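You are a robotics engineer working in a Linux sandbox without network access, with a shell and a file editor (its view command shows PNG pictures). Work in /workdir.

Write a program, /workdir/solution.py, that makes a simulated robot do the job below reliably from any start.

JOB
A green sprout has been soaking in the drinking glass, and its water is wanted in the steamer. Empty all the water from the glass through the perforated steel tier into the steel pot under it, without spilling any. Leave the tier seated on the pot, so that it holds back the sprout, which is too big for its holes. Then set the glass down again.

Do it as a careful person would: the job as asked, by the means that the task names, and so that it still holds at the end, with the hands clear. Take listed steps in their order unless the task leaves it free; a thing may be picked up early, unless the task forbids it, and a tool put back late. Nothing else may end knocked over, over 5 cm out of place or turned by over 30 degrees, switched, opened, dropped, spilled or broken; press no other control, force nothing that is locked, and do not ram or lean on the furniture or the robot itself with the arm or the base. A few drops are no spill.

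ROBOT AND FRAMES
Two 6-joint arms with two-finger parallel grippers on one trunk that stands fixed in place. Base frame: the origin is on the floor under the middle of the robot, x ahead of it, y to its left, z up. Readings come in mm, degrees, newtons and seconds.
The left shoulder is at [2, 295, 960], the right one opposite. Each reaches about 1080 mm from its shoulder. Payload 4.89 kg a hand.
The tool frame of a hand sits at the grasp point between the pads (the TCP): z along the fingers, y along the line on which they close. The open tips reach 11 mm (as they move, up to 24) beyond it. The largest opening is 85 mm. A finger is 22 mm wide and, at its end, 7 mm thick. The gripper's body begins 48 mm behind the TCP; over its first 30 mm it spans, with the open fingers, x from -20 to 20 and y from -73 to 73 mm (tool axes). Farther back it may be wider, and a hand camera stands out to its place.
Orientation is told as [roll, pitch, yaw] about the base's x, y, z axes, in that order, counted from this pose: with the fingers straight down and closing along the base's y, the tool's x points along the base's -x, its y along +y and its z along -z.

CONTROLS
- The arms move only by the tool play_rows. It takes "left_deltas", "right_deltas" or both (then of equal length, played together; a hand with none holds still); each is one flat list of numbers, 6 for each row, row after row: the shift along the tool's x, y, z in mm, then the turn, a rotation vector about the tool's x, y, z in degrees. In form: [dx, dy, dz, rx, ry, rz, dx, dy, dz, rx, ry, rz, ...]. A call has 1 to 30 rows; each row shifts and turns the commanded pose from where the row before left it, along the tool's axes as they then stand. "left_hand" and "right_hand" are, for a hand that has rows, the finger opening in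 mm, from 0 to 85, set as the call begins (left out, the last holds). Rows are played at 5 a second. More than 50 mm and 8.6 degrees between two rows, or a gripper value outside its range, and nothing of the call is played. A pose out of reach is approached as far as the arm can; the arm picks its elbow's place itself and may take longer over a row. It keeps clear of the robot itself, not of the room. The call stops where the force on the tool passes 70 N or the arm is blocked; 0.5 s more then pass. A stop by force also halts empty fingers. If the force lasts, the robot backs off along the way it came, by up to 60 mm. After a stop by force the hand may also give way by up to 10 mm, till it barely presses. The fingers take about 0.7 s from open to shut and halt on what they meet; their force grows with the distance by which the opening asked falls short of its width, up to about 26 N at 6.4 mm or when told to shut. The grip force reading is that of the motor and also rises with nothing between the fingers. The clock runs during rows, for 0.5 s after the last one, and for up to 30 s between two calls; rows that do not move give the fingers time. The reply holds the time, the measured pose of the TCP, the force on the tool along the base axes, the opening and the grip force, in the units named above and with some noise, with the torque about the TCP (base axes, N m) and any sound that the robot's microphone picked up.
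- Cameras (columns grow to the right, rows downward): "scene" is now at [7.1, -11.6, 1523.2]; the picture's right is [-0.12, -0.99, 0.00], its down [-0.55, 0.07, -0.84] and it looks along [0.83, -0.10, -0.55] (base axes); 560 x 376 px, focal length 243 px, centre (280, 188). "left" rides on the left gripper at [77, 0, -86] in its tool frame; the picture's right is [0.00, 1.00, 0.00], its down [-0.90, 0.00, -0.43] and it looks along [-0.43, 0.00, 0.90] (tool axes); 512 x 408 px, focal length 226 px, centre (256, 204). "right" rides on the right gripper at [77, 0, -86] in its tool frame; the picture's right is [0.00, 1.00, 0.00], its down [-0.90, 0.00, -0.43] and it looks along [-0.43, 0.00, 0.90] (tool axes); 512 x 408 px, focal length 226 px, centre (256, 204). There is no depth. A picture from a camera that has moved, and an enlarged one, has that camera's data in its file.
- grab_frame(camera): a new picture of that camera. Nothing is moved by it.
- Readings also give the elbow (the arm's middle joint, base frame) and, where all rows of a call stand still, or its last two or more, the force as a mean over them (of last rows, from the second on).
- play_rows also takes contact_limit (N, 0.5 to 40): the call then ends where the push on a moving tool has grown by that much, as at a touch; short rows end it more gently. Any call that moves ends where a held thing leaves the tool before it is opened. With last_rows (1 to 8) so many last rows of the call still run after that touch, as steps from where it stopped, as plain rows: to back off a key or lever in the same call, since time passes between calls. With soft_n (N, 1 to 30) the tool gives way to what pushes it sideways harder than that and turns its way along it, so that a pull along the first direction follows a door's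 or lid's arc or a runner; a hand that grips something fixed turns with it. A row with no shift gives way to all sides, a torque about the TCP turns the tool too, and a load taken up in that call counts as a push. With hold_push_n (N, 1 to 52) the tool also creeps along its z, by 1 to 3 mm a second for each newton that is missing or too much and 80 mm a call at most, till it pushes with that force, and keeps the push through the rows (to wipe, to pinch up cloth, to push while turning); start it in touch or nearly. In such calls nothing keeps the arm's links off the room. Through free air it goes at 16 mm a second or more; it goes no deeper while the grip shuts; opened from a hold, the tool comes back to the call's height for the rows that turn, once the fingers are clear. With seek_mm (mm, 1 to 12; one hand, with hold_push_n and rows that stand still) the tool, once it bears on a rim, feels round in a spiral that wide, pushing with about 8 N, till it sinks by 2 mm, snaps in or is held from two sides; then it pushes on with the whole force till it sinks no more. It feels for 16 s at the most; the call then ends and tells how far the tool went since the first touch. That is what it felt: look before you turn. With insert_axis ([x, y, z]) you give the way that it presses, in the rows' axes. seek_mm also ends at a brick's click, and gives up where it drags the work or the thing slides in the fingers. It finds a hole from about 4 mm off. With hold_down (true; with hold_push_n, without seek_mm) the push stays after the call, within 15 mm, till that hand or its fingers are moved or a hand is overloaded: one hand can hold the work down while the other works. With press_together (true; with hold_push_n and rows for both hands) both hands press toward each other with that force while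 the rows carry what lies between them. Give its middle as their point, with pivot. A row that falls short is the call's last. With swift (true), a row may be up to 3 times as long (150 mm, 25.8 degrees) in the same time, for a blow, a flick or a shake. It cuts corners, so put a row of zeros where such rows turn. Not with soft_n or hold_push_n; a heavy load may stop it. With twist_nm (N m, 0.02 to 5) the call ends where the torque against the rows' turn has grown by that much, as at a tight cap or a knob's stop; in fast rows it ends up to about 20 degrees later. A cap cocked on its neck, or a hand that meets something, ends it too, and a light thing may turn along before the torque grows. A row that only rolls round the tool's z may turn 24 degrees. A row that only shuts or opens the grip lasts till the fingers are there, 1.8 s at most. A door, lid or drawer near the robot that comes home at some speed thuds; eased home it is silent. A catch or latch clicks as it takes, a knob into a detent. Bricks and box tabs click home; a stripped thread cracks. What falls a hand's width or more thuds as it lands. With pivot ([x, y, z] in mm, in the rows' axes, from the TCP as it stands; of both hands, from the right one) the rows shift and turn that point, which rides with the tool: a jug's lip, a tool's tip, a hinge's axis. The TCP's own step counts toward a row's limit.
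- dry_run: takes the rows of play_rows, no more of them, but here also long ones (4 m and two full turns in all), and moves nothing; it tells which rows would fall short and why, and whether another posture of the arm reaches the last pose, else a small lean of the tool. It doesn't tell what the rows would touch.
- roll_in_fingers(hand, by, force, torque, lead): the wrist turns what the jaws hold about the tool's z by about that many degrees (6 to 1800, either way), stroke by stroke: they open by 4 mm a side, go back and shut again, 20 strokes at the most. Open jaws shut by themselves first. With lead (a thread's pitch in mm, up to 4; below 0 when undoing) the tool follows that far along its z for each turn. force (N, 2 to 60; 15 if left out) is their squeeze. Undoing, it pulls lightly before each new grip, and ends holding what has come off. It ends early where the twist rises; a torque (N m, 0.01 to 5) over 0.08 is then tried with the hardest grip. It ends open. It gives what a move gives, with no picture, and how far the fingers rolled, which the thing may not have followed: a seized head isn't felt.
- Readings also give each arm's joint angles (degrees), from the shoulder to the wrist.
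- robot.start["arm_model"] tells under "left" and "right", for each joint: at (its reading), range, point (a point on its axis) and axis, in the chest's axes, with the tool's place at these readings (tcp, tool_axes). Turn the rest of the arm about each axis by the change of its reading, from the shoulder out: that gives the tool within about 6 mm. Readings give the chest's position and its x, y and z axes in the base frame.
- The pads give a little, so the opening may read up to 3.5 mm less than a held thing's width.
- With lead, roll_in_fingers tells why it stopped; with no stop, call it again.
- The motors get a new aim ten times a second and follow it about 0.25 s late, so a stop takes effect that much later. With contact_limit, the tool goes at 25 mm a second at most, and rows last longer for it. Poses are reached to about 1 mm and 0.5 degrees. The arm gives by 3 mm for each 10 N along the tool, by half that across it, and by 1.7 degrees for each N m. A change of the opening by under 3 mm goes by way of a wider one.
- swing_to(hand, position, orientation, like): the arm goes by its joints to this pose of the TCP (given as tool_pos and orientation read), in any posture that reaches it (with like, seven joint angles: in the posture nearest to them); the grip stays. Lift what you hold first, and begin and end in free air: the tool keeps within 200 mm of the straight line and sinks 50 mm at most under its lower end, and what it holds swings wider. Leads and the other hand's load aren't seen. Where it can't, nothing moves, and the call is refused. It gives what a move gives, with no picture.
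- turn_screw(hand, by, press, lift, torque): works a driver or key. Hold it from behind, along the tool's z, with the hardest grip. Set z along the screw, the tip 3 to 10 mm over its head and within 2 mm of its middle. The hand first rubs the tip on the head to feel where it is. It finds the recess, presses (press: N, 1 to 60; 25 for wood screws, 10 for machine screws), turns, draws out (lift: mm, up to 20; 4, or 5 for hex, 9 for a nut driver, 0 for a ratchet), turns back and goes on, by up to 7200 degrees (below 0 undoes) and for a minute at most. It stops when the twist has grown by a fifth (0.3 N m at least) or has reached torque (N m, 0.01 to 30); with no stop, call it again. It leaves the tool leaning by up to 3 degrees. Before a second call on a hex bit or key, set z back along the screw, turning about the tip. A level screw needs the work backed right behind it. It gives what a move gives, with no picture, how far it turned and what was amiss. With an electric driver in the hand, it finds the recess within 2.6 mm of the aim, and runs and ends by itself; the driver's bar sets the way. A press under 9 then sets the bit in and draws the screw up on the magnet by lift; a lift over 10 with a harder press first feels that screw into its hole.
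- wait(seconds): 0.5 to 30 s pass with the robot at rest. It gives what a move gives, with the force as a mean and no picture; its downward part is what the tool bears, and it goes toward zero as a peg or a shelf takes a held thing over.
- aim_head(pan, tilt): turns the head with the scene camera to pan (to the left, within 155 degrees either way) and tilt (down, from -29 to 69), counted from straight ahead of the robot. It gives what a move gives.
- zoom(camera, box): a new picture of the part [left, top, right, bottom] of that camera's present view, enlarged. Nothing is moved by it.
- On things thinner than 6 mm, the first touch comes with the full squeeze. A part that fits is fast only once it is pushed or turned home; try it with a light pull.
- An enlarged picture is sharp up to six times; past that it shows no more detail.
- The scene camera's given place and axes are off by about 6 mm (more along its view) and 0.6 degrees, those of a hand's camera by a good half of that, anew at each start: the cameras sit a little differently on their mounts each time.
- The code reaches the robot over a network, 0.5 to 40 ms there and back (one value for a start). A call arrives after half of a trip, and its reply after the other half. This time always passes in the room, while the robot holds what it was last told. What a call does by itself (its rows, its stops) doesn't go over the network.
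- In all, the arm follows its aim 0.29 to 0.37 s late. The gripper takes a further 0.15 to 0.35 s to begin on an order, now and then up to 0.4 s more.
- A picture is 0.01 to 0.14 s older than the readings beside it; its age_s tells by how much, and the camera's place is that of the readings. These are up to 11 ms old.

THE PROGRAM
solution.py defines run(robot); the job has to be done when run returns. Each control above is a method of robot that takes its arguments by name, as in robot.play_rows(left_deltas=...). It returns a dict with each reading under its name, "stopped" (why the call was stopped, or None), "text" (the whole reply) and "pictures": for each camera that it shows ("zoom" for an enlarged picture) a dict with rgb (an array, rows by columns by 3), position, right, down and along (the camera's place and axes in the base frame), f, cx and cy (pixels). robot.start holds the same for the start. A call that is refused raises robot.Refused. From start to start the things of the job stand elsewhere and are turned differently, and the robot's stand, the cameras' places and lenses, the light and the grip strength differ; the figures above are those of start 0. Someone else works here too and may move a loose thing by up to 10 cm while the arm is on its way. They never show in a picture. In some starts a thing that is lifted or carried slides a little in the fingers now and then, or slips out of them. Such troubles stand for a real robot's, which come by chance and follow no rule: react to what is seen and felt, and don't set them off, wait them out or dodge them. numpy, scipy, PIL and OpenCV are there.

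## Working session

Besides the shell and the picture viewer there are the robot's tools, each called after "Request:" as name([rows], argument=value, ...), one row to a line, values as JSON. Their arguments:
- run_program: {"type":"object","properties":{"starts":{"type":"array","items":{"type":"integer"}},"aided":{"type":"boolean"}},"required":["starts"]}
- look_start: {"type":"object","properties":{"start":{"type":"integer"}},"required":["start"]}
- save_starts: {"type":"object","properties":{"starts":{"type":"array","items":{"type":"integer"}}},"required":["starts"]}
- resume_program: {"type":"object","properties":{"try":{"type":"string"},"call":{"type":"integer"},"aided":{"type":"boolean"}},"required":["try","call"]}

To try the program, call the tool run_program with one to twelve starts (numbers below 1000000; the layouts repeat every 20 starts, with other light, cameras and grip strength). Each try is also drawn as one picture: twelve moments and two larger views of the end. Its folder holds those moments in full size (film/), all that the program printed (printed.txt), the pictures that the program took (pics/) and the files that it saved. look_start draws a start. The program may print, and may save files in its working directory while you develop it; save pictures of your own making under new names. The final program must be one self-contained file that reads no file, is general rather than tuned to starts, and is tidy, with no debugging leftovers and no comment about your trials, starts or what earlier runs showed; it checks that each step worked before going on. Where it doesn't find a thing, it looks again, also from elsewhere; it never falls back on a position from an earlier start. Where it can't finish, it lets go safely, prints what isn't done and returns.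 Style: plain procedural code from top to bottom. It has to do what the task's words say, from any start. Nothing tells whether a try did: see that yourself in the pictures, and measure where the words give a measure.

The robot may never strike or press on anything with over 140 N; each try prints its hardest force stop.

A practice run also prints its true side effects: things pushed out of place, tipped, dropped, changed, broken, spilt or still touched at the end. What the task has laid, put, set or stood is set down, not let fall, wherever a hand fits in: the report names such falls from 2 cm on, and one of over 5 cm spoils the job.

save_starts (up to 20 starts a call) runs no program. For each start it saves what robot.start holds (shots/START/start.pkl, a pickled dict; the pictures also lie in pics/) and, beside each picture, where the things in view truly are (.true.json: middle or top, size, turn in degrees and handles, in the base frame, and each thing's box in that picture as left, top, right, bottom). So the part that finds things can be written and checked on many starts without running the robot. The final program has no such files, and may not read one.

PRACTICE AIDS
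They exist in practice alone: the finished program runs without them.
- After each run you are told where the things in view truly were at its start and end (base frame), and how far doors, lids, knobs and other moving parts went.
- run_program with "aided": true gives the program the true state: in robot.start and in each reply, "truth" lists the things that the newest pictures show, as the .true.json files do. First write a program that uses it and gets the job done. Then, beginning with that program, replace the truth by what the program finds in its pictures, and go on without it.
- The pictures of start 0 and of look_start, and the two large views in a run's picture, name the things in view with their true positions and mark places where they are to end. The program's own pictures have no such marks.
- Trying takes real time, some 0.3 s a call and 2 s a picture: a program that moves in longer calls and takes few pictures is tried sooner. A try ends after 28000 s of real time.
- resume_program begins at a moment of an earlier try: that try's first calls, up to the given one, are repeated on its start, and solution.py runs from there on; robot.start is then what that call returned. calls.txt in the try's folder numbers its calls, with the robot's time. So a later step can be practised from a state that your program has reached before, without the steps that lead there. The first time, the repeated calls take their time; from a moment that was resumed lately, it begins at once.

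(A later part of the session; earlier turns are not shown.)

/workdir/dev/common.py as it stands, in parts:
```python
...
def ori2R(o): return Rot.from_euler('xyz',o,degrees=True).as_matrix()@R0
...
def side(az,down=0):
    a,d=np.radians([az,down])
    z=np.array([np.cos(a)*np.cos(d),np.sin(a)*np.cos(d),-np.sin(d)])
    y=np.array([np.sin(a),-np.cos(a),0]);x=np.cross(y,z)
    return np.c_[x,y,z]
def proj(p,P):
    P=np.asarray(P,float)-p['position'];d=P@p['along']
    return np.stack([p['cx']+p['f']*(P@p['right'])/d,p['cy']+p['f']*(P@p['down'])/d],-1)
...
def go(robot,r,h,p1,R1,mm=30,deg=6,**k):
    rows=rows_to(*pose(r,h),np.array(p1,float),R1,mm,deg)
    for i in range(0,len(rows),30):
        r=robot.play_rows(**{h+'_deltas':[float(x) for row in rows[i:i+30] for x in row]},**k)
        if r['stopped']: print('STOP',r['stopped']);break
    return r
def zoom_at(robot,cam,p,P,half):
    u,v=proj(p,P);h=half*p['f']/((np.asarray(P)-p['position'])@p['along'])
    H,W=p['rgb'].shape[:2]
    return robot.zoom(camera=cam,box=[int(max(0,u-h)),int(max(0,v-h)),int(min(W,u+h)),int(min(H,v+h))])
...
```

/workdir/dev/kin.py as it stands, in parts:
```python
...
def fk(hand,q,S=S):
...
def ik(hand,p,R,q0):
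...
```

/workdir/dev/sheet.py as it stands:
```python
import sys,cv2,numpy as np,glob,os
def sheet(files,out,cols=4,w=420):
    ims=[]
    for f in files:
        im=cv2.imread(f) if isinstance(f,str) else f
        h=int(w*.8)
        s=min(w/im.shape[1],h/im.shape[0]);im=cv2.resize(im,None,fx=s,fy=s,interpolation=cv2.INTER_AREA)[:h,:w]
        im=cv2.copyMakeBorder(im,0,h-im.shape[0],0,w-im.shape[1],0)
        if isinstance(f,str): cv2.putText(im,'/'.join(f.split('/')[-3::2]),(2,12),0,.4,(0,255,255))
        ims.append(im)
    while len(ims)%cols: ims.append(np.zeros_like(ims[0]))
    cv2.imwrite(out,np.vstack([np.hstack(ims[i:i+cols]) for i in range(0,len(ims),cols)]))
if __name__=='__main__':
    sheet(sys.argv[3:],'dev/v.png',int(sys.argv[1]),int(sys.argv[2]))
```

View /workdir/dev/v.png

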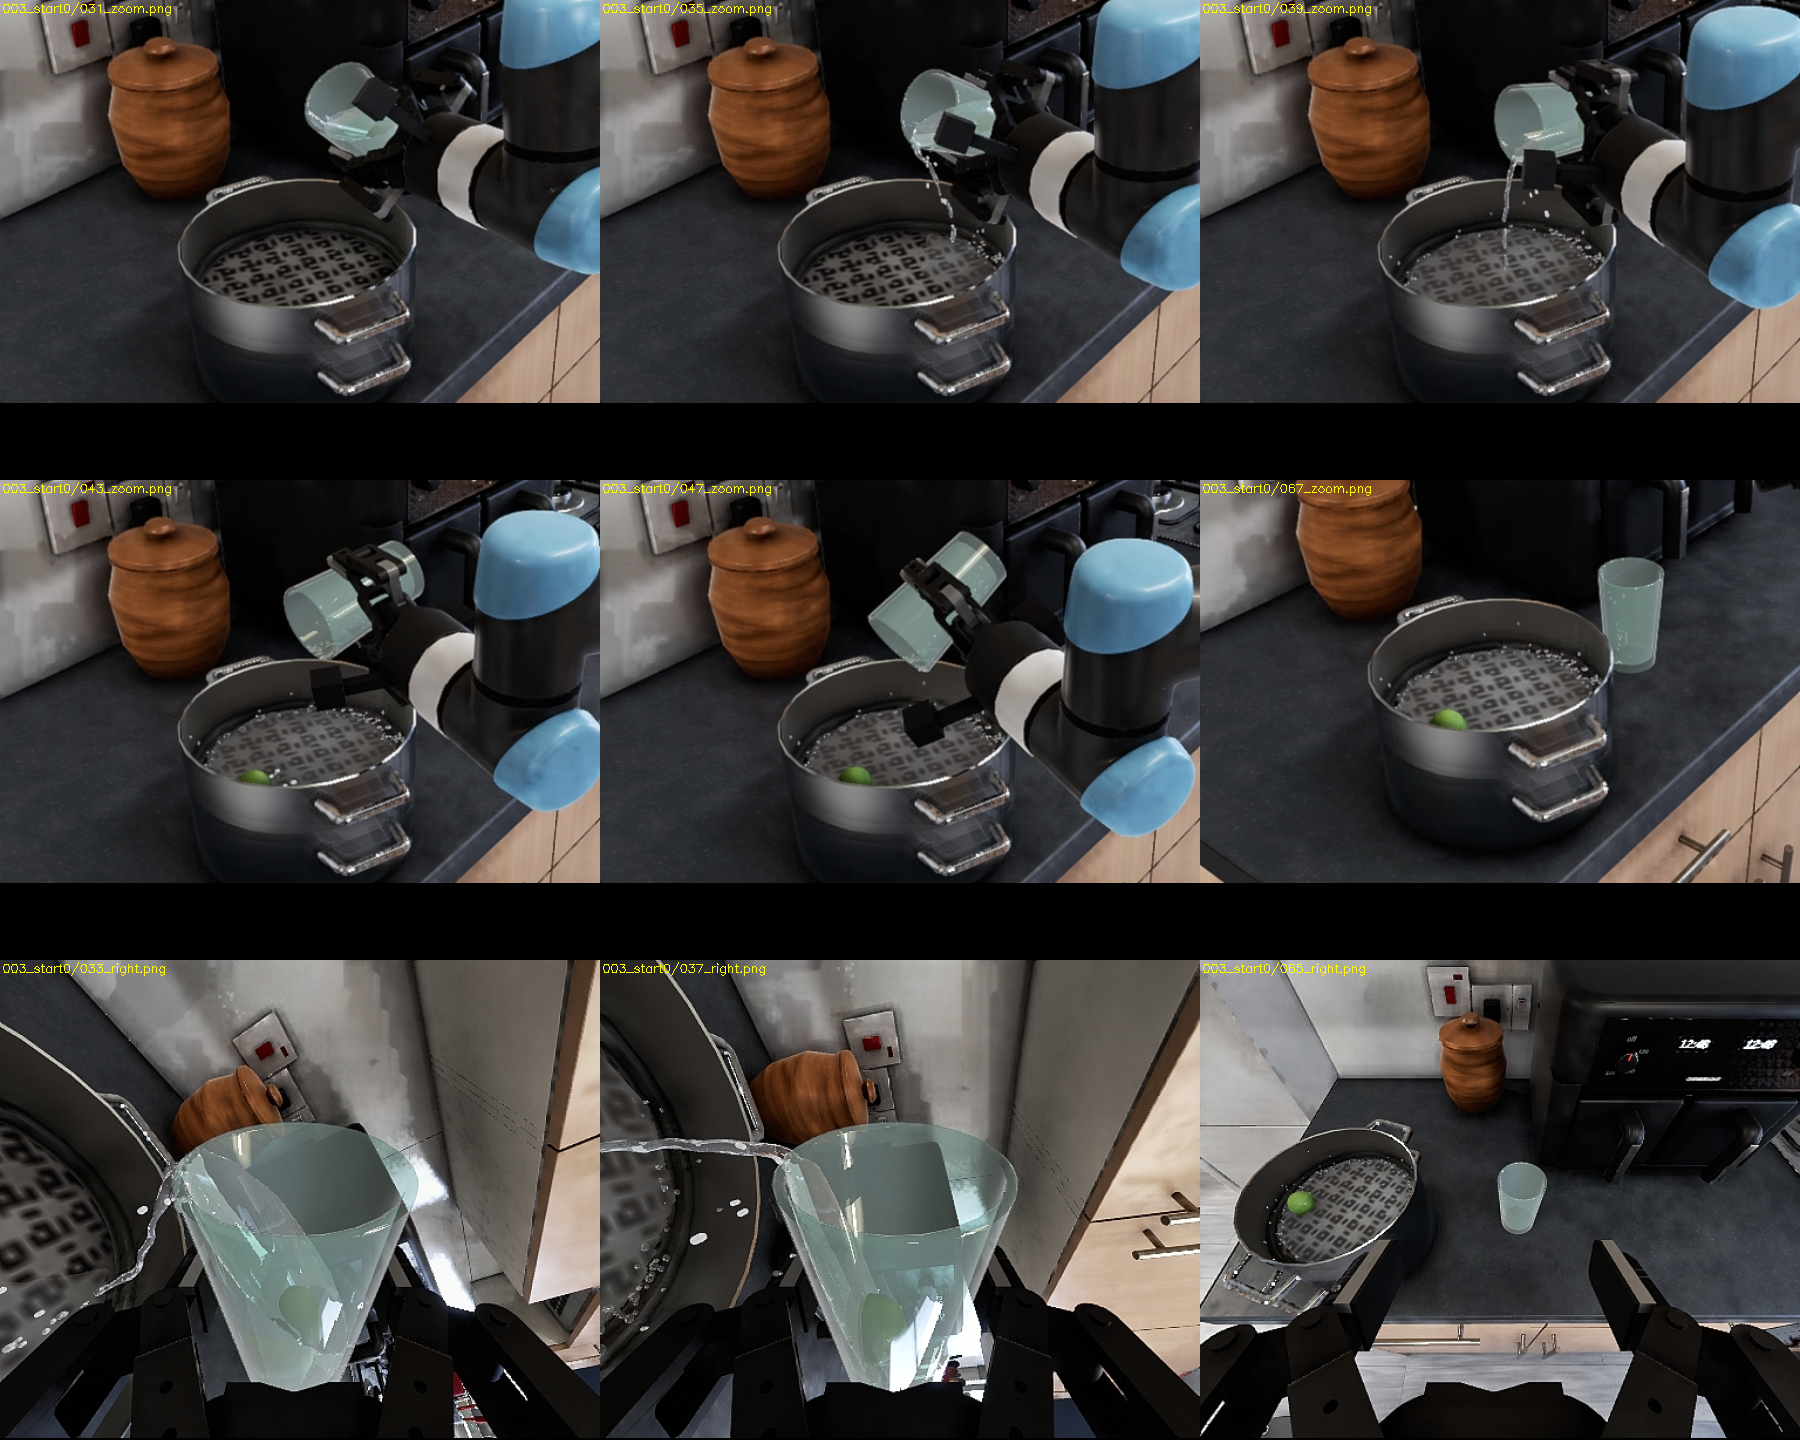

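```bash
cd /workdir; cp solution.py dev/aided1.py; cat dev/common.py > solution.py; cat >> solution.py <<'E'
def run(robot):
    r=robot.start
    s=np.array([750,2,1000.])
    R=side(35,30)
    r=go(robot,r,'right',s+[-40,-30,130],R)
    t=robot.grab_frame(camera='right');print(t['truth'])
    zoom_at(robot,'right',t['pictures']['right'],s,70)
    robot.wait(seconds=20)
    zoom_at(robot,'right',t['pictures']['right'],s,70)
    zoom_at(robot,'right',t['pictures']['right'],s+[50,-40,0],35)
E
```

```text
(no output)
```

Request:
resume_program(try="runs/003_start0", call=58, aided=true)

```text
start 0: the program ran to its end; ended at 91 s after 6 calls; force stops 0; side effects: none; picture: runs/004_start0/film.png
truly, at the start (base frame, mm): glass middle [940.0, -148.0, 965.0], turned -135.0 degrees; steamer pot middle [750.0, 2.0, 955.0], turned -155.0 degrees; lower steamer tier middle [750.0, 2.0, 1019.0], turned -155.0 degrees
truly, at the end (base frame, mm): glass middle [942.0, -149.0, 965.0], turned -135.0 degrees; steamer pot middle [750.0, 2.0, 955.0], turned -155.0 degrees; lower steamer tier middle [750.0, 2.0, 1019.0], turned -155.0 degrees; sprout middle [714.0, 48.0, 1008.0], turned 179.0 degrees; pan drawer middle [844.0, 8.0, 768.0], slid to 0.0 (shut 0.0, open 390.0); treat jar lid middle [1117.0, 149.0, 1080.0], turned -135.0 degrees
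truly, parts that move: pan drawer slides from 0 (shut) to 390 (open) mm: 0 at the start, 0 to 0 on the way, 0 at the end; left fryer drawer slides from 0 (shut) to 210 (open) mm: 0 at the start, 0 to 0 on the way, 0 at the end; baking drawer slides from 0 (shut) to 390 (open) mm: 0 at the start, 0 to 0 on the way, 0 at the end; right fryer drawer slides from 0 (shut) to 210 (open) mm: 0 at the start, 0 to 0 on the way, 0 at the end
[{'name': 'glass', 'centre': [942.0, -149.0, 965.0], 'size': [70.0, 67.0, 110.0], 'yaw': -135.0, 'tilt': 0, 'foot_top_z': [910.0, 1020.0]}, {'name': 'steamer pot', 'centre': [750.0, 2.0, 955.0], 'size': [287.0, 200.0, 90.0], 'yaw': -155.0, 'tilt': 0, 'foot_top_z': [910.0, 1000.0]}, {'name': 'lower steamer tier', 'centre': [750.0, 2.0, 1019.0], 'size': [287.0, 205.0, 56.0], 'yaw': -155.0, 'tilt': 0, 'foot_top_z': [991.0, 1047.0]}, {'name': 'sprout', 'centre': [714.0, 48.0, 1008.0], 'size': [32.0, 31.0, 30.0], 'yaw': 179.0, 'tilt': 128, 'foot_top_z': [985.0, 1032.0]}, {'name': 'pan drawer', 'centre': [844.0, 8.0, 768.0], 'handles': [[691.0, -146.0, 794.0]], 'moves': 'slides', 'axis': [-0.71, -0.71, 0.0], 'now': 0.0, 'shut_open': [0.0, 390.0]}, {'name': 'treat jar lid', 'centre': [1117.0, 149.0, 1080.0], 'size': [126.0, 126.0, 34.0], 'yaw': -135.0, 'tilt': 0, 'foot_top_z': [1063.0, 1097.0], 'handles': [[1117.0, 149.0, 1089.0]]}]
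```

```bash
cd /workdir; ls runs/004_start0/pics; python3 dev/sheet.py 2 800 $(ls runs/004_start0/pics/*.png | tail -4)
```

```text
072_right.json
072_right.png
073_zoom.json
073_zoom.png
076_zoom.json
076_zoom.png
077_zoom.json
077_zoom.png
```

View /workdir/dev/v.png

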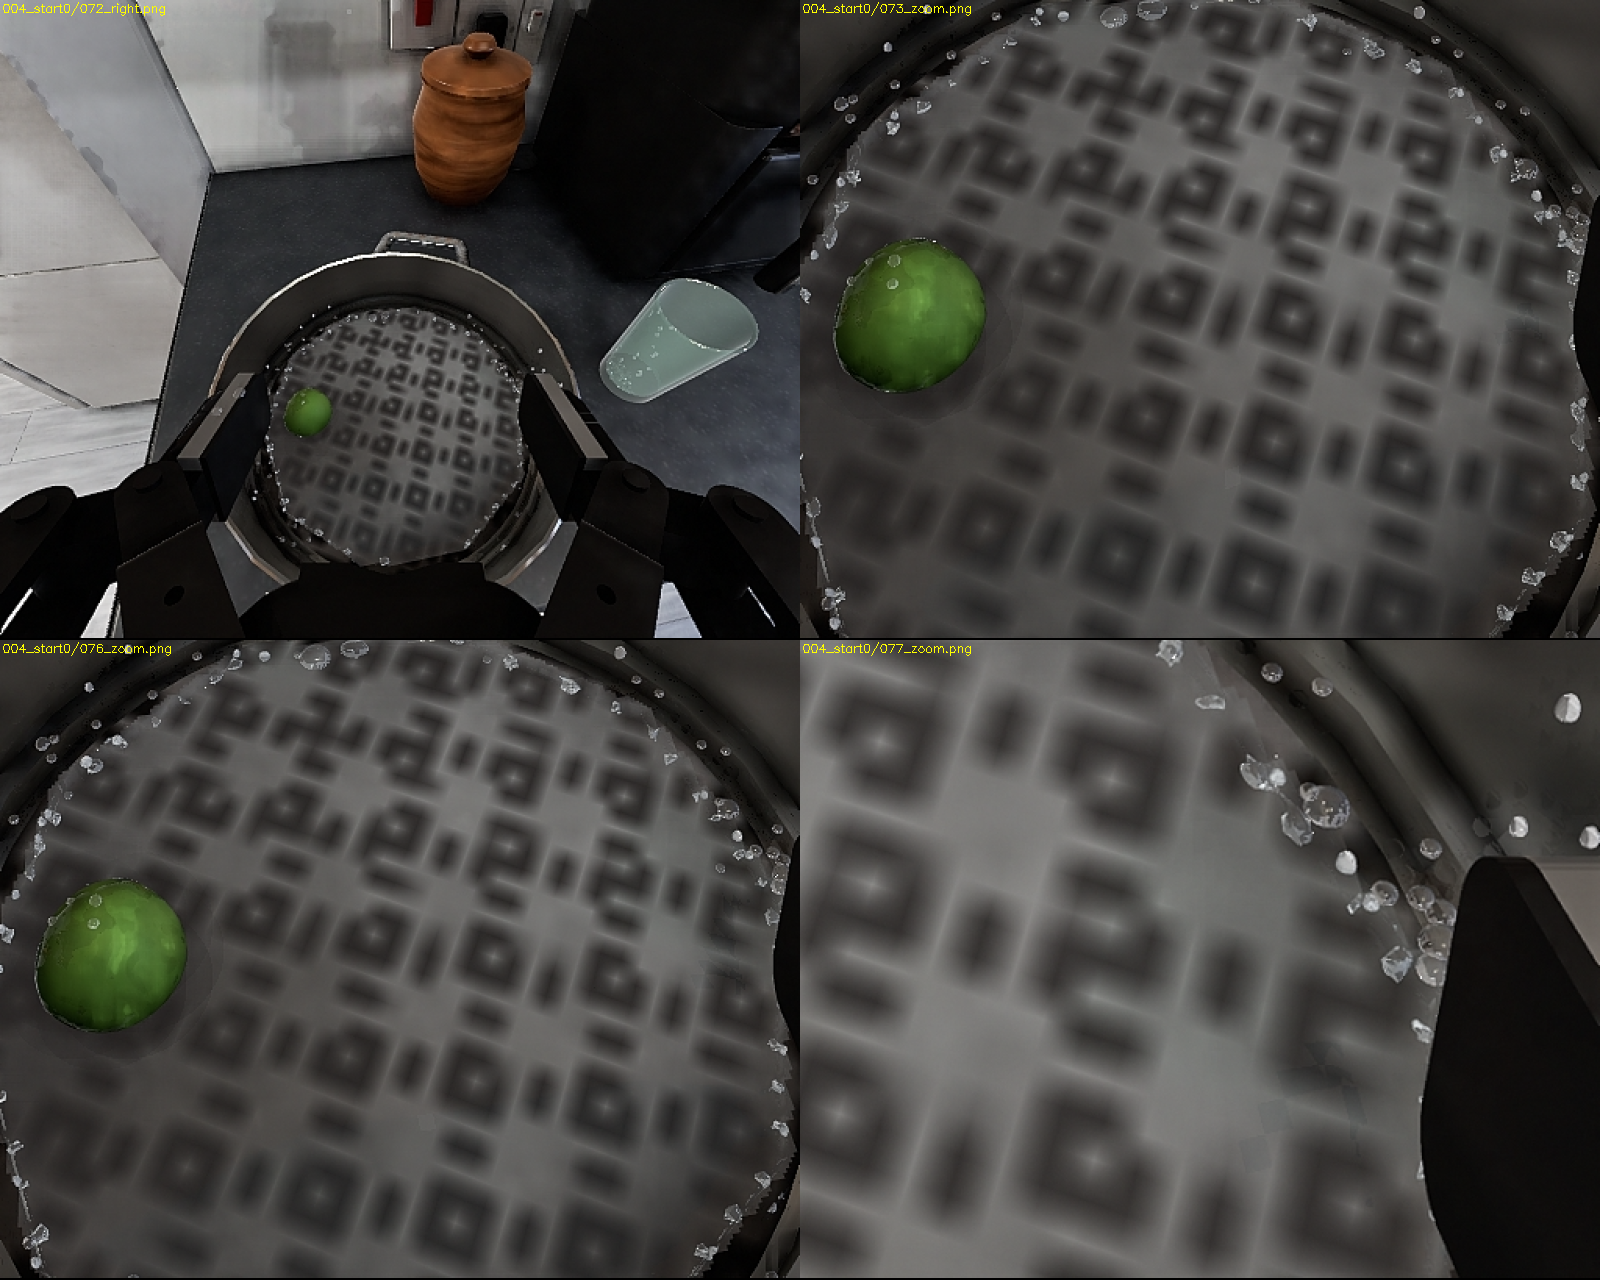

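```bash
cd /workdir; cat dev/common.py > solution.py; cat >> solution.py <<'E'
def run(robot):
    r=robot.start
    s=np.array([750,2,1000.])
    R=ori2R([0,0,25])
    p=np.array([708,92,1030.])
    r=go(robot,r,'left',[600,200,1200],R)
    r=go(robot,r,'left',p+[0,0,70],R,left_hand=40)
    r=go(robot,r,'left',p,R,mm=10)
    r=robot.play_rows(left_deltas=[0]*30,left_hand=0)
    print(r['left_opening'],robot.wait(seconds=2)['left_force'])
    r=go(robot,r,'left',p+[0,0,130],R,mm=8)
    print(r['left_opening'],robot.wait(seconds=2)['left_force'])
    r=go(robot,r,'left',p+[-100,170,140],R,mm=15)
    t=robot.grab_frame(camera='scene');print(t['truth'])
    zoom_at(robot,'scene',t['pictures']['scene'],s+[0,50,30],200)
    r=go(robot,r,'right',s+[-10,-60,130],side(45,30))
    t=robot.grab_frame(camera='right')
    zoom_at(robot,'right',t['pictures']['right'],s-[0,0,70],100)
    robot.grab_frame(camera='left')
E
```

```text
(no output)
```

Request:
resume_program(try="runs/003_start0", call=58, aided=true)

```text
start 0: the program ran to its end; ended at 91 s after 14 calls; force stops 0; side effects: spilled 114 ml or g; spilled 114 ml, and the words allow no drop; steamer tier1 was pushed out of place; steamer tier1 is still touched; steamer tier1 was to be left alone; something was spilt; picture: runs/005_start0/film.png
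truly, at the start (base frame, mm): glass middle [940.0, -148.0, 965.0], turned -135.0 degrees; steamer pot middle [750.0, 2.0, 955.0], turned -155.0 degrees; lower steamer tier middle [750.0, 2.0, 1019.0], turned -155.0 degrees
truly, at the end (base frame, mm): glass middle [942.0, -149.0, 965.0], turned -135.0 degrees; steamer pot middle [750.0, 2.0, 955.0], turned -155.0 degrees; lower steamer tier middle [650.0, 171.0, 1158.0], turned -155.0 degrees; sprout middle [616.0, 216.0, 1148.0], turned 179.0 degrees; pan drawer middle [844.0, 8.0, 768.0], slid to 0.0 (shut 0.0, open 390.0); treat jar lid middle [1117.0, 149.0, 1080.0], turned -135.0 degrees
truly, parts that move: pan drawer slides from 0 (shut) to 390 (open) mm: 0 at the start, 0 to 0 on the way, 0 at the end
STOP stopped in row 7 (left hand): the arm was blocked (forearm on something outside); the commanded pose is now the measured one
6.4 [-0.7, -0.5, 0.5]
STOP stopped in row 11 (left hand): the arm was blocked (forearm on something outside); the commanded pose is now the measured one
6.8 [0.0, 0.0, -3.6]
[{'name': 'glass', 'centre': [942.0, -149.0, 965.0], 'size': [70.0, 67.0, 110.0], 'yaw': -135.0, 'tilt': 0, 'foot_top_z': [910.0, 1020.0]}, {'name': 'steamer pot', 'centre': [750.0, 2.0, 955.0], 'size': [287.0, 200.0, 90.0], 'yaw': -155.0, 'tilt': 0, 'foot_top_z': [910.0, 1000.0]}, {'name': 'lower steamer tier', 'centre': [650.0, 171.0, 1158.0], 'size': [287.0, 205.0, 56.0], 'yaw': -155.0, 'tilt': 1, 'foot_top_z': [1129.0, 1187.0]}, {'name': 'sprout', 'centre': [617.0, 216.0, 1147.0], 'size': [32.0, 31.0, 30.0], 'yaw': 179.0, 'tilt': 128, 'foot_top_z': [1123.0, 1171.0]}]
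```

```bash
cd /workdir; ls runs/005_start0/pics; python3 dev/sheet.py 2 800 $(ls runs/005_start0/pics/*.png | tail -4)
```

```text
083_scene.json
083_scene.png
084_zoom.json
084_zoom.png
086_right.json
086_right.png
087_zoom.json
087_zoom.png
088_left.json
088_left.png
```

View /workdir/dev/v.png

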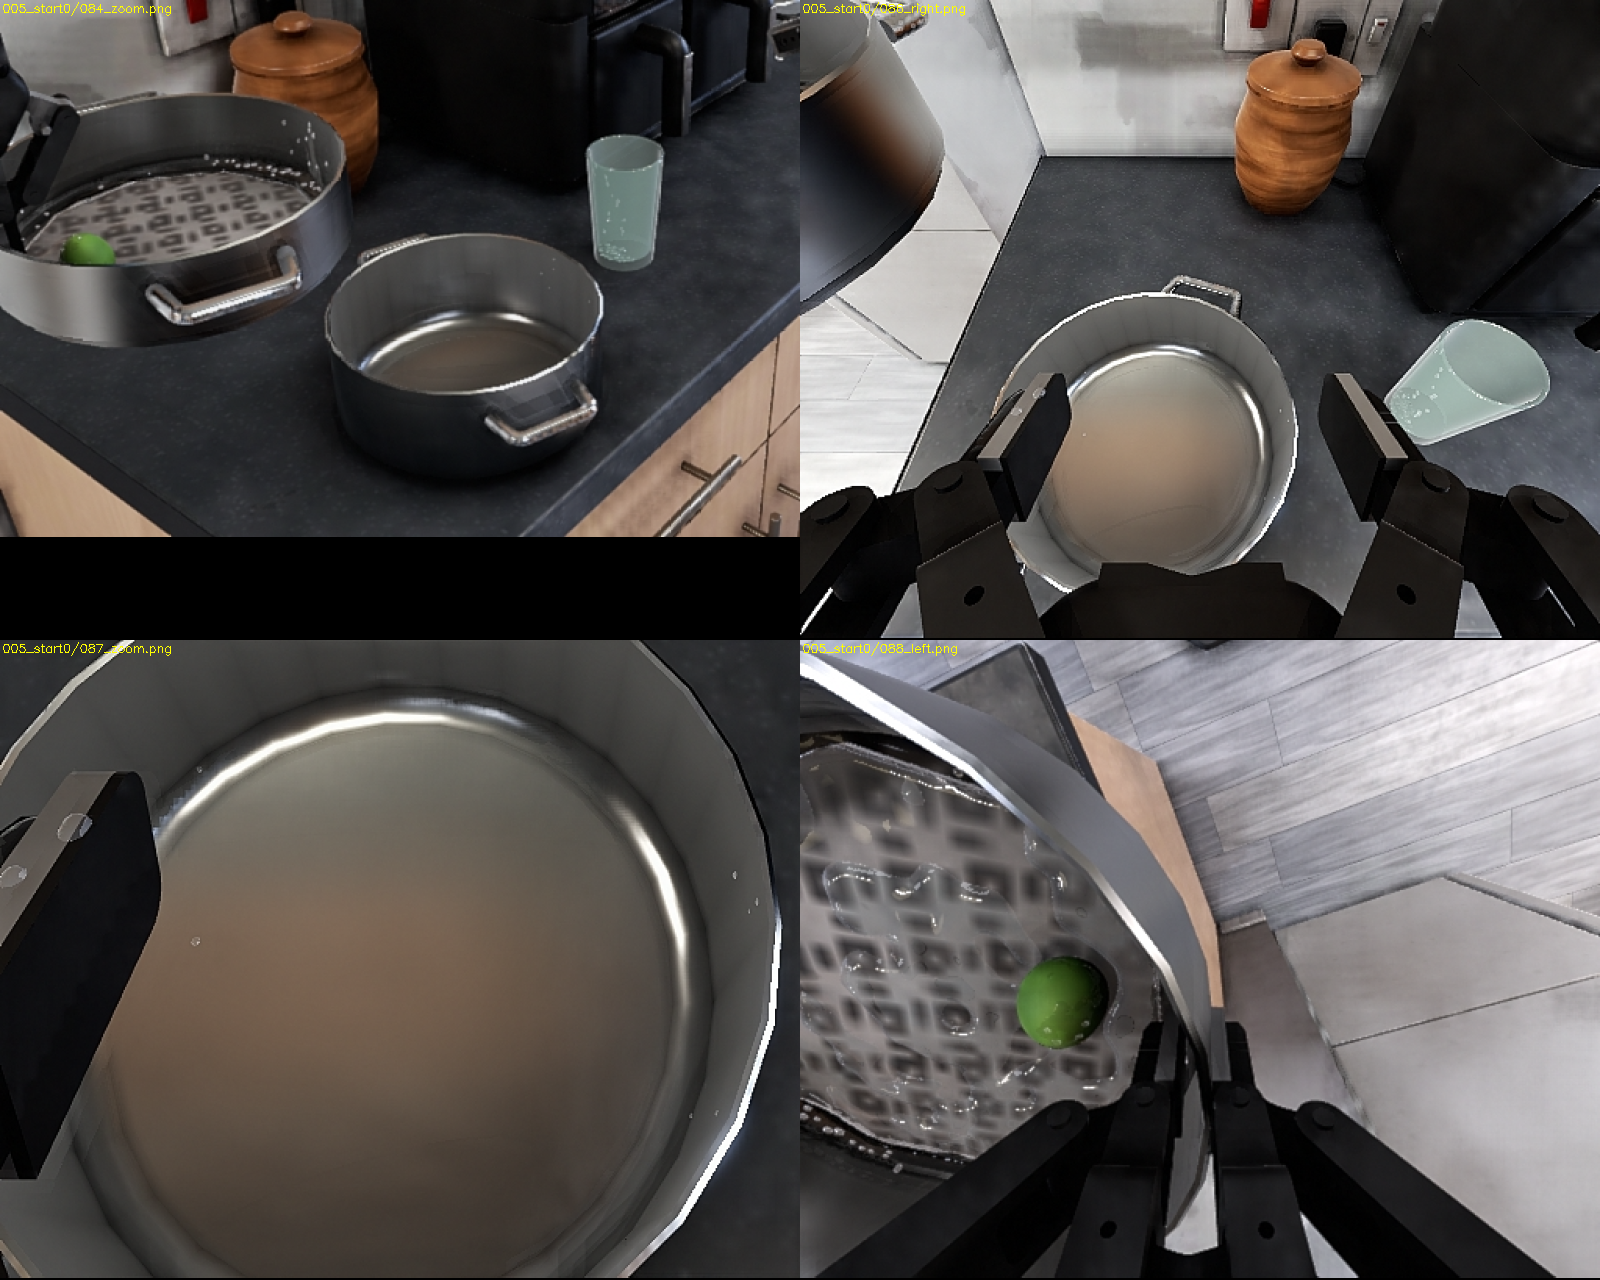

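```bash
cd /workdir; cat > dev/geo.py <<'E'
import json,numpy as np,cv2,sys
sys.path.insert(0,'dev')
from common import *
def load(f):
    p=json.load(open(f.replace('.png','.json')));p={k:(np.array(v) if isinstance(v,list) else v) for k,v in p.items()};p['rgb']=cv2.imread(f)[:,:,::-1].copy();return p
def ray(p,u,v):
    d=p['along']+p['right']*(u-p['cx'])/p['f']+p['down']*(v-p['cy'])/p['f'];return d/np.linalg.norm(d)
def onz(p,u,v,z):
    d=ray(p,u,v);return p['position']+d*(z-p['position'][2])/d[2]
if __name__=='__main__':
    np.set_printoptions(precision=0,suppress=True)
    p=load('runs/002_start0/pics/008_scene.png')
    for z in (1350,1370,1390,1410): print(z,[onz(p,u,v,z) for u,v in((95.7,87),(150.7,99.3),(327,68))])
    print([onz(p,u,v,910) for u,v in(((975-784)/1.4,(853-571)/1.4),((1115-784)/1.4,(948-571)/1.4))])
    p=load('start0/pics/000_left.png');print([onz(p,u,v,0) for u,v in((340,190),(430,125),(511,135))])
    ims=[]
    for f in ['runs/002_start0/pics/002_zoom.png','runs/004_start0/pics/072_right.png','runs/003_start0/pics/065_right.png','runs/003_start0/pics/006_right.png']:
        p=load(f);k=2;im=cv2.resize(p['rgb'][:,:,::-1],None,fx=k,fy=k,interpolation=cv2.INTER_CUBIC);im=(255*(im/255.)**.7).astype('u1')
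        a=np.linspace(0,2*np.pi,60)
        def dots(P,c):
            for u,v in proj(p,P): cv2.circle(im,(int(u*k),int(v*k)),1,c,-1)
        for r,z in((101,1047),(80,993),(97,912)): dots(np.c_[750+r*np.cos(a),2+r*np.sin(a),0*a+z],(0,0,255))
        for yaw in(25,205):
            c,s=np.cos(np.radians(yaw)),np.sin(np.radians(yaw))
            for z in(1033,985):
                L=np.array([[x,y] for x in np.linspace(100,139,6) for y in(-35,35)]+[[139,y] for y in np.linspace(-35,35,9)])
                dots(np.c_[750+L[:,0]*c-L[:,1]*s,2+L[:,0]*s+L[:,1]*c,0*L[:,0]+z],(0,255,0))
        ims.append(cv2.copyMakeBorder(im,0,816-im.shape[0],0,1120-im.shape[1],0)[:750,:950])
    cv2.imwrite('dev/v.png',np.vstack([np.hstack(ims[:2]),np.hstack(ims[2:])]))
E
python3 dev/geo.py
```

```text
1350 [array([ 991.,  519., 1350.]), array([ 781.,  271., 1350.]), array([1363., -428., 1350.])]
1370 [array([ 877.,  457., 1370.]), array([ 692.,  238., 1370.]), array([1206., -380., 1370.])]
1390 [array([ 764.,  396., 1390.]), array([ 602.,  205., 1390.]), array([1050., -332., 1390.])]
1410 [array([ 650.,  335., 1410.]), array([ 513.,  173., 1410.]), array([ 893., -284., 1410.])]
[array([905., 488., 910.]), array([502.,  60., 910.])]
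[array([849., 689.,   0.]), array([ 442., 1149.,    0.]), array([ 499., 1649.,    0.])]
```

View /workdir/dev/v.png

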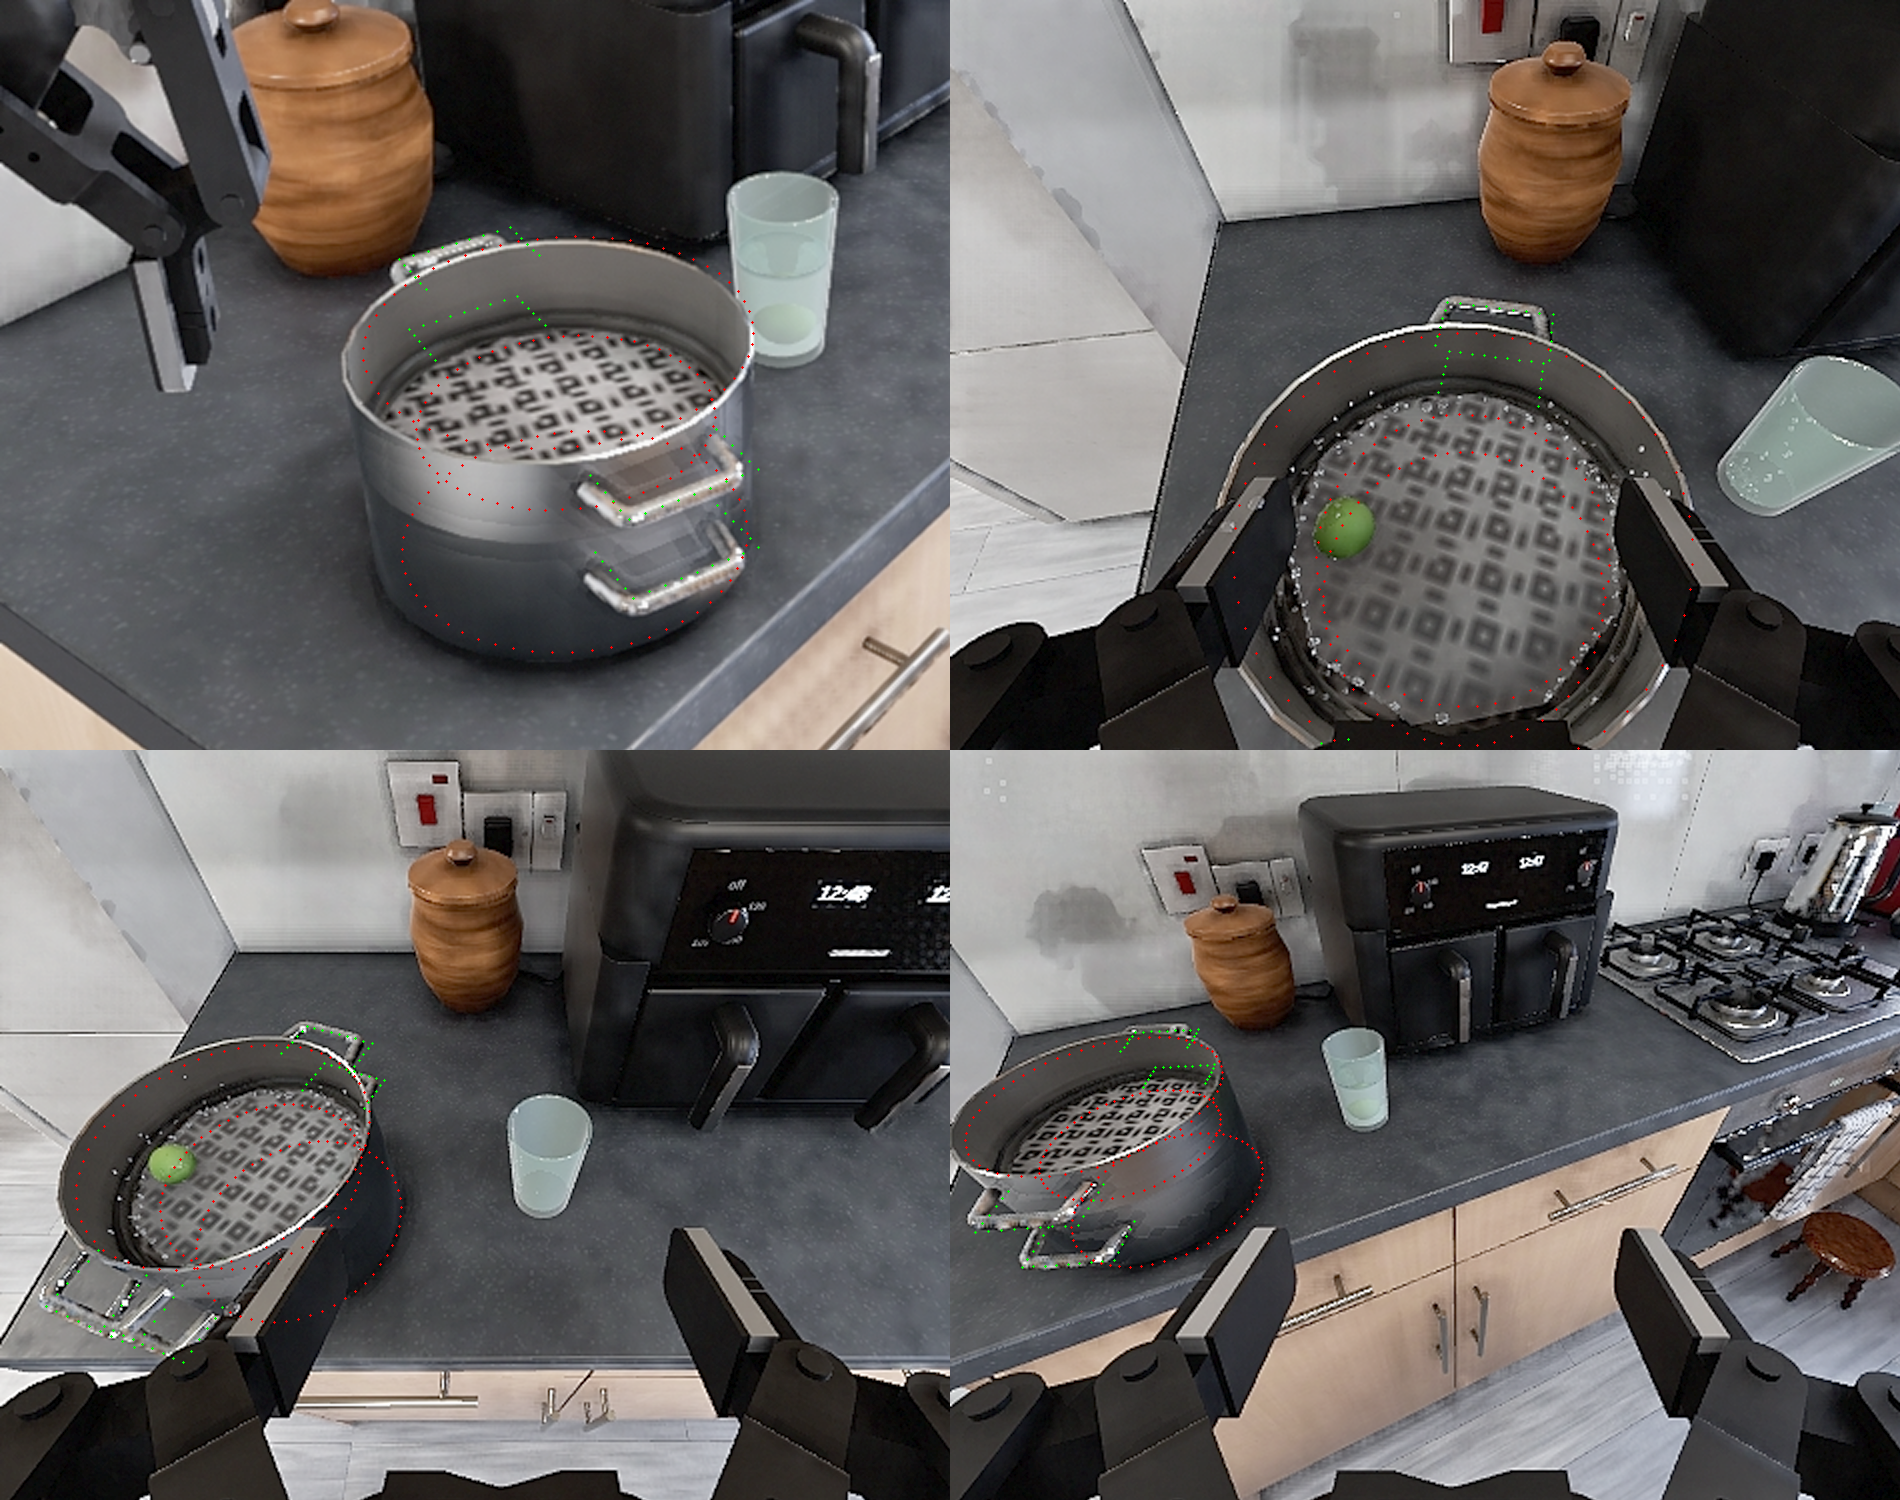

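```bash
cd /workdir; cat > dev/plan.py <<'E'
import sys;sys.path.insert(0,'dev')
from kin import *
np.set_printoptions(precision=0,suppress=True,linewidth=200)
UP=np.array([0,0,1.])
HAND=np.array([[x,s*y,z] for x in(-1,1) for s in(-1,1) for hx,y,z in[(11,40,20),(11,42,-20),(20,70,-48),(20,70,-80),(38,38,-95),(45,45,-142)] for x in [x*hx]]+[[x,y,z] for x in(60,100) for y in(-22,22) for z in(-70,-115)])
def pour(s,az,skew,pitch=10,h=58,verbose=True):
    R=side(az,pitch);p0=np.array([0,0,h]);a=np.radians(az+90-skew);d=np.array([np.cos(a),np.sin(a),0]);ax=np.cross(UP,d)
    lip=UP*110+35*d
    pts=np.vstack([[27*d,-27*d,lip],p0+HAND@R.T])
    q=[20,30,0,80,20,-70,0]
    for th in (0,30,50,70,80,90,100,110,120,130):
        Q=Rot.from_rotvec(ax*np.radians(th)).as_matrix()
        rel=(pts-lip)@Q.T;low=rel[:,2].min()
        L=np.array([s[0],s[1],1047+15-low])
        p=L+Q@(p0-lip);q,e=ik('right',p,Q@R,q);P=fk('right',q)[2]
        top=P[5]
        print(th,'lip over rim',round(15-low),rel[:,2].argmin(),p,q,round(e),'wrist',top,'normal',round((top[0]+top[1])/2**.5),'elbow',P[3])
if __name__=='__main__':
  for s in((750,2),(577,167),(796,102)):
    phi=np.degrees(np.arctan2(s[1]+420,s[0]-60))
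    for skew in (30,):
        print(s,round(phi),skew);pour(s,phi+10,skew)
  for g in((905,-113),(940,-148),(905,-42),(870,-78)):
    for az in(45,60,70,80,90):
        for pitch in (0,10):
            q,e=ik('right',np.array([g[0],g[1],968]),side(az,pitch),[0,50,0,60,20,-40,0]);print(g,az,pitch,q,round(e),fk('right',q)[2][4])
E
python3 dev/plan.py
```

```text
(750, 2) 31 30
0 lip over rim 6745814631821749 14 [ 8.e+02 -3.e+01  7.e+15] [ 10.  -4.   0.  30. -75. -59.  -4.] 6745814631821143 wrist [ 171. -263. 1738.] normal -65 elbow [  28. -419. 1384.]
30 lip over rim 5544679558766308 14 [ 8.e+02 -5.e+01  6.e+15] [ 10.  -4.   0.  30. -75. -59.  -4.] 5544679558765726 wrist [ 171. -263. 1738.] normal -65 elbow [  28. -419. 1384.]
50 lip over rim 3880532955288500 14 [ 8.e+02 -6.e+01  4.e+15] [ 10.  -4.   0.  30. -75. -59.  -4.] 3880532955287940 wrist [ 171. -263. 1738.] normal -65 elbow [  28. -419. 1384.]
70 lip over rim 1748336806835970 14 [ 8.e+02 -6.e+01  2.e+15] [ 10.  -4.   0.  30. -75. -59.  -4.] 1748336806835430 wrist [ 171. -263. 1738.] normal -65 elbow [  28. -419. 1384.]
80 lip over rim 585699208847256 14 [ 8.e+02 -5.e+01  6.e+14] [ 10.  -4.   0.  30. -75. -59.  -4.] 585699208846727 wrist [ 171. -263. 1738.] normal -65 elbow [  28. -419. 1384.]
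90 lip over rim 594734563223922 26 [ 8.e+02 -5.e+01  6.e+14] [ 10.  -4.   0.  30. -75. -59.  -4.] 594734563223403 wrist [ 171. -263. 1738.] normal -65 elbow [  28. -419. 1384.]
100 lip over rim 1757097626541999 26 [ 8.e+02 -4.e+01  2.e+15] [ 10.  -4.   0.  30. -75. -59.  -4.] 1757097626541488 wrist [ 171. -263. 1738.] normal -65 elbow [  28. -419. 1384.]
110 lip over rim 2866072167611896 26 [ 8.e+02 -3.e+01  3.e+15] [ 10.  -4.   0.  30. -75. -59.  -4.] 2866072167611392 wrist [ 171. -263. 1738.] normal -65 elbow [  28. -419. 1384.]
120 lip over rim 3887962556171402 26 [ 8.e+02 -2.e+01  4.e+15] [ 10.  -4.   0.  30. -75. -59.  -4.] 3887962556170904 wrist [ 171. -263. 1738.] normal -65 elbow [  28. -419. 1384.]
130 lip over rim 4791719169865624 26 [ 8.e+02 -1.e+01  5.e+15] [ 10.  -4.   0.  30. -75. -59.  -4.] 4791719169865130 wrist [ 171. -263. 1738.] normal -65 elbow [  28. -419. 1384.]
(577, 167) 49 30
0 lip over rim 6745814631821749 14 [6.e+02 1.e+02 7.e+15] [ 20.  30.   0.  80.  20. -70.   0.] 6745814631821650 wrist [ 560.  -95. 1194.] normal 329 elbow [ 257. -341. 1328.]
30 lip over rim 5544679558766308 14 [6.e+02 1.e+02 6.e+15] [ 24.  -3.   0.  41. -74. -58. -37.] 5544679558765800 wrist [ 202. -210. 1695.] normal -6 elbow [  35. -423. 1384.]
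50 lip over rim 3880532955288500 14 [6.e+02 1.e+02 4.e+15] [ 24.  -3.   0.  41. -74. -58. -37.] 3880532955288014 wrist [ 202. -210. 1695.] normal -6 elbow [  35. -423. 1384.]
70 lip over rim 1748336806835971 14 [6.e+02 1.e+02 2.e+15] [ 24.  -3.   0.  41. -74. -58. -37.] 1748336806835506 wrist [ 202. -210. 1695.] normal -6 elbow [  35. -423. 1384.]
80 lip over rim 585699208847256 14 [6.e+02 1.e+02 6.e+14] [ 24.  -3.   0.  41. -74. -58. -37.] 585699208846802 wrist [ 202. -210. 1695.] normal -6 elbow [  35. -423. 1384.]
90 lip over rim 594734563223923 26 [6.e+02 1.e+02 6.e+14] [ 24.  -3.   0.  41. -74. -58. -37.] 594734563223478 wrist [ 202. -210. 1695.] normal -6 elbow [  35. -423. 1384.]
100 lip over rim 1757097626541999 26 [6.e+02 1.e+02 2.e+15] [ 24.  -3.   0.  41. -74. -58. -37.] 1757097626541563 wrist [ 202. -210. 1695.] normal -6 elbow [  35. -423. 1384.]
110 lip over rim 2866072167611898 26 [6.e+02 1.e+02 3.e+15] [ 24.  -3.   0.  41. -74. -58. -37.] 2866072167611468 wrist [ 202. -210. 1695.] normal -6 elbow [  35. -423. 1384.]
120 lip over rim 3887962556171402 26 [6.e+02 1.e+02 4.e+15] [ 24.  -3.   0.  41. -74. -58. -37.] 3887962556170978 wrist [ 202. -210. 1695.] normal -6 elbow [  35. -423. 1384.]
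130 lip over rim 4791719169865622 26 [6.e+02 2.e+02 5.e+15] [ 24.  -3.   0.  41. -74. -58. -37.] 4791719169865202 wrist [ 202. -210. 1695.] normal -6 elbow [  35. -423. 1384.]
(796, 102) 35 30
0 lip over rim 6745814631821748 14 [8.e+02 7.e+01 7.e+15] [ 17.  12.   0.  16. -72. -62.  -4.] 6745814631821158 wrist [ 283. -213. 1722.] normal 49 elbow [ 142. -388. 1376.]
30 lip over rim 5544679558766307 14 [8.e+02 5.e+01 6.e+15] [ 17.  12.   0.  16. -72. -62.  -4.] 5544679558765741 wrist [ 283. -213. 1722.] normal 49 elbow [ 142. -388. 1376.]
50 lip over rim 3880532955288500 14 [8.e+02 4.e+01 4.e+15] [ 17.  12.   0.  16. -72. -62.  -4.] 3880532955287955 wrist [ 283. -213. 1722.] normal 49 elbow [ 142. -388. 1376.]
70 lip over rim 1748336806835969 14 [8.e+02 4.e+01 2.e+15] [ 17.  12.   0.  16. -72. -62.  -4.] 1748336806835446 wrist [ 283. -213. 1722.] normal 49 elbow [ 142. -388. 1376.]
80 lip over rim 585699208847255 14 [8.e+02 5.e+01 6.e+14] [ 17.  12.   0.  16. -72. -62.  -4.] 585699208846743 wrist [ 283. -213. 1722.] normal 49 elbow [ 142. -388. 1376.]
90 lip over rim 594734563223923 26 [8.e+02 5.e+01 6.e+14] [ 17.  12.   0.  16. -72. -62.  -4.] 594734563223420 wrist [ 283. -213. 1722.] normal 49 elbow [ 142. -388. 1376.]
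100 lip over rim 1757097626542000 26 [8.e+02 6.e+01 2.e+15] [ 17.  12.   0.  16. -72. -62.  -4.] 1757097626541506 wrist [ 283. -213. 1722.] normal 49 elbow [ 142. -388. 1376.]
110 lip over rim 2866072167611898 26 [8.e+02 7.e+01 3.e+15] [ 17.  12.   0.  16. -72. -62.  -4.] 2866072167611410 wrist [ 283. -213. 1722.] normal 49 elbow [ 142. -388. 1376.]
120 lip over rim 3887962556171402 26 [8.e+02 8.e+01 4.e+15] [ 17.  12.   0.  16. -72. -62.  -4.] 3887962556170920 wrist [ 283. -213. 1722.] normal 49 elbow [ 142. -388. 1376.]
130 lip over rim 4791719169865622 26 [8.e+02 9.e+01 5.e+15] [ 17.  12.   0.  16. -72. -62.  -4.] 4791719169865144 wrist [ 283. -213. 1722.] normal 49 elbow [ 142. -388. 1376.]
(905, -113) 45 0 [  0.  49.   0.  67.  26. -45.   0.] 0 [ 734. -411. 1068.]
(905, -113) 45 10 [  0.  51.   0.  57.   4. -46. -10.] 0 [ 761. -408. 1107.]
(905, -113) 60 0 [ -3.  55.   0.  55.  20. -27.   0.] 0 [ 777. -449. 1068.]
(905, -113) 60 10 [ -3.  60.   0.  39. -11. -29. -19.] 0 [ 816. -448. 1103.]
(905, -113) 70 0 [ -4.  62.   0.  42.  14. -16.   0.] 0 [ 813. -467. 1068.]
(905, -113) 70 10 [ -4.  81.   0.  -0. -41. -19. -30.] 2 [ 865. -467. 1094.]
(905, -113) 80 0 [-5. 72.  0. 22.  4. -5.  0.] 0 [ 853. -478. 1068.]
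(905, -113) 80 10 [ -4.  82.   0.  -0. -34. -12. -25.] 26 [ 867. -475. 1078.]
(905, -113) 90 0 [-5. 82.  0. -0.  6.  4. 14.] 4 [ 868. -479. 1069.]
(905, -113) 90 10 [-4. 61.  0. 46. 84. 11. 66.] 0 [ 804. -471. 1050.]
(940, -148) 45 0 [ -3.  53.   0.  59.  22. -42.   0.] 0 [ 763. -446. 1068.]
(940, -148) 45 10 [ -2.  56.   0.  48.  -1. -43. -11.] 0 [ 791. -444. 1107.]
(940, -148) 60 0 [ -5.  61.   0.  44.  15. -25.   0.] 0 [ 807. -484. 1068.]
(940, -148) 60 10 [ -5.  70.   0.  21. -22. -27. -21.] 0 [ 848. -484. 1102.]
(940, -148) 70 0 [ -6.  69.   0.  27.   6. -14.   0.] 0 [ 843. -502. 1068.]
(940, -148) 70 10 [ -6.  81.   0.  -0. -32. -19. -22.] 17 [ 863. -499. 1089.]
(940, -148) 80 0 [-7. 83.  0. -0.  3. -3. 10.] 2 [ 865. -510. 1064.]
(940, -148) 80 10 [ -7.  64.   0.  52. 134.  11. 109.] 0 [ 790. -498.  978.]
(940, -148) 90 0 [-7. 83.  0. -0. 22.  5. 29.] 12 [ 865. -509. 1066.]
(940, -148) 90 10 [ -7.  96.   0. -28.  35.  12.  56.] 0 [ 842. -503. 1064.]
(905, -42) 45 0 [  6.  51.   0.  62.  24. -51.   0.] 0 [ 747. -339. 1068.]
(905, -42) 45 10 [  6.  53.   0.  53.   3. -52.  -8.] 0 [ 772. -334. 1108.]
(905, -42) 60 0 [  3.  57.   0.  51.  18. -33.   0.] 0 [ 790. -378. 1068.]
(905, -42) 60 10 [  3.  62.   0.  36. -10. -34. -15.] 0 [ 823. -374. 1105.]
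(905, -42) 70 0 [  1.  64.   0.  38.  12. -21.   0.] 0 [ 825. -396. 1068.]
(905, -42) 70 10 [  2.  80.   0.  -0. -34. -24. -22.] 3 [ 865. -392. 1099.]
(905, -42) 80 0 [  0.  76.   0.  14.  -0. -10.   0.] 0 [ 864. -407. 1068.]
(905, -42) 80 10 [  1.  81.   0.  -0. -27. -16. -19.] 26 [ 868. -402. 1083.]
(905, -42) 90 0 [ 0. 83.  0. -0. 13. -0. 20.] 0 [ 871. -411. 1062.]
(905, -42) 90 10 [  0.  64.   0.  48. 113.  10.  92.] 0 [ 806. -408. 1006.]
(870, -78) 45 0 [  3.  46.   0.  73.  29. -48.   0.] 0 [ 706. -376. 1068.]
(870, -78) 45 10 [  3.  47.   0.  65.   8. -49.  -9.] 0 [ 732. -372. 1107.]
(870, -78) 60 0 [ -0.  51.   0.  63.  24. -30.   0.] 0 [ 749. -415. 1068.]
(870, -78) 60 10 [  0.  54.   0.  51.  -4. -32. -17.] 0 [ 784. -411. 1104.]
(870, -78) 70 0 [ -2.  56.   0.  53.  19. -18.   0.] 0 [ 784. -432. 1068.]
(870, -78) 70 10 [ -1.  65.   0.  32. -22. -21. -27.] 0 [ 834. -430. 1098.]
(870, -78) 80 0 [-2. 63.  0. 39. 12. -8.  0.] 0 [ 823. -443. 1068.]
(870, -78) 80 10 [ -2.  81.   0.  -0. -45. -14. -37.] 13 [ 868. -440. 1081.]
(870, -78) 90 0 [-2. 76.  0. 12. -1.  2. -0.] 0 [ 865. -447. 1068.]
(870, -78) 90 10 [ -2.  56.   0.  59. 103.  10.  78.] 0 [ 768. -440. 1031.]
```

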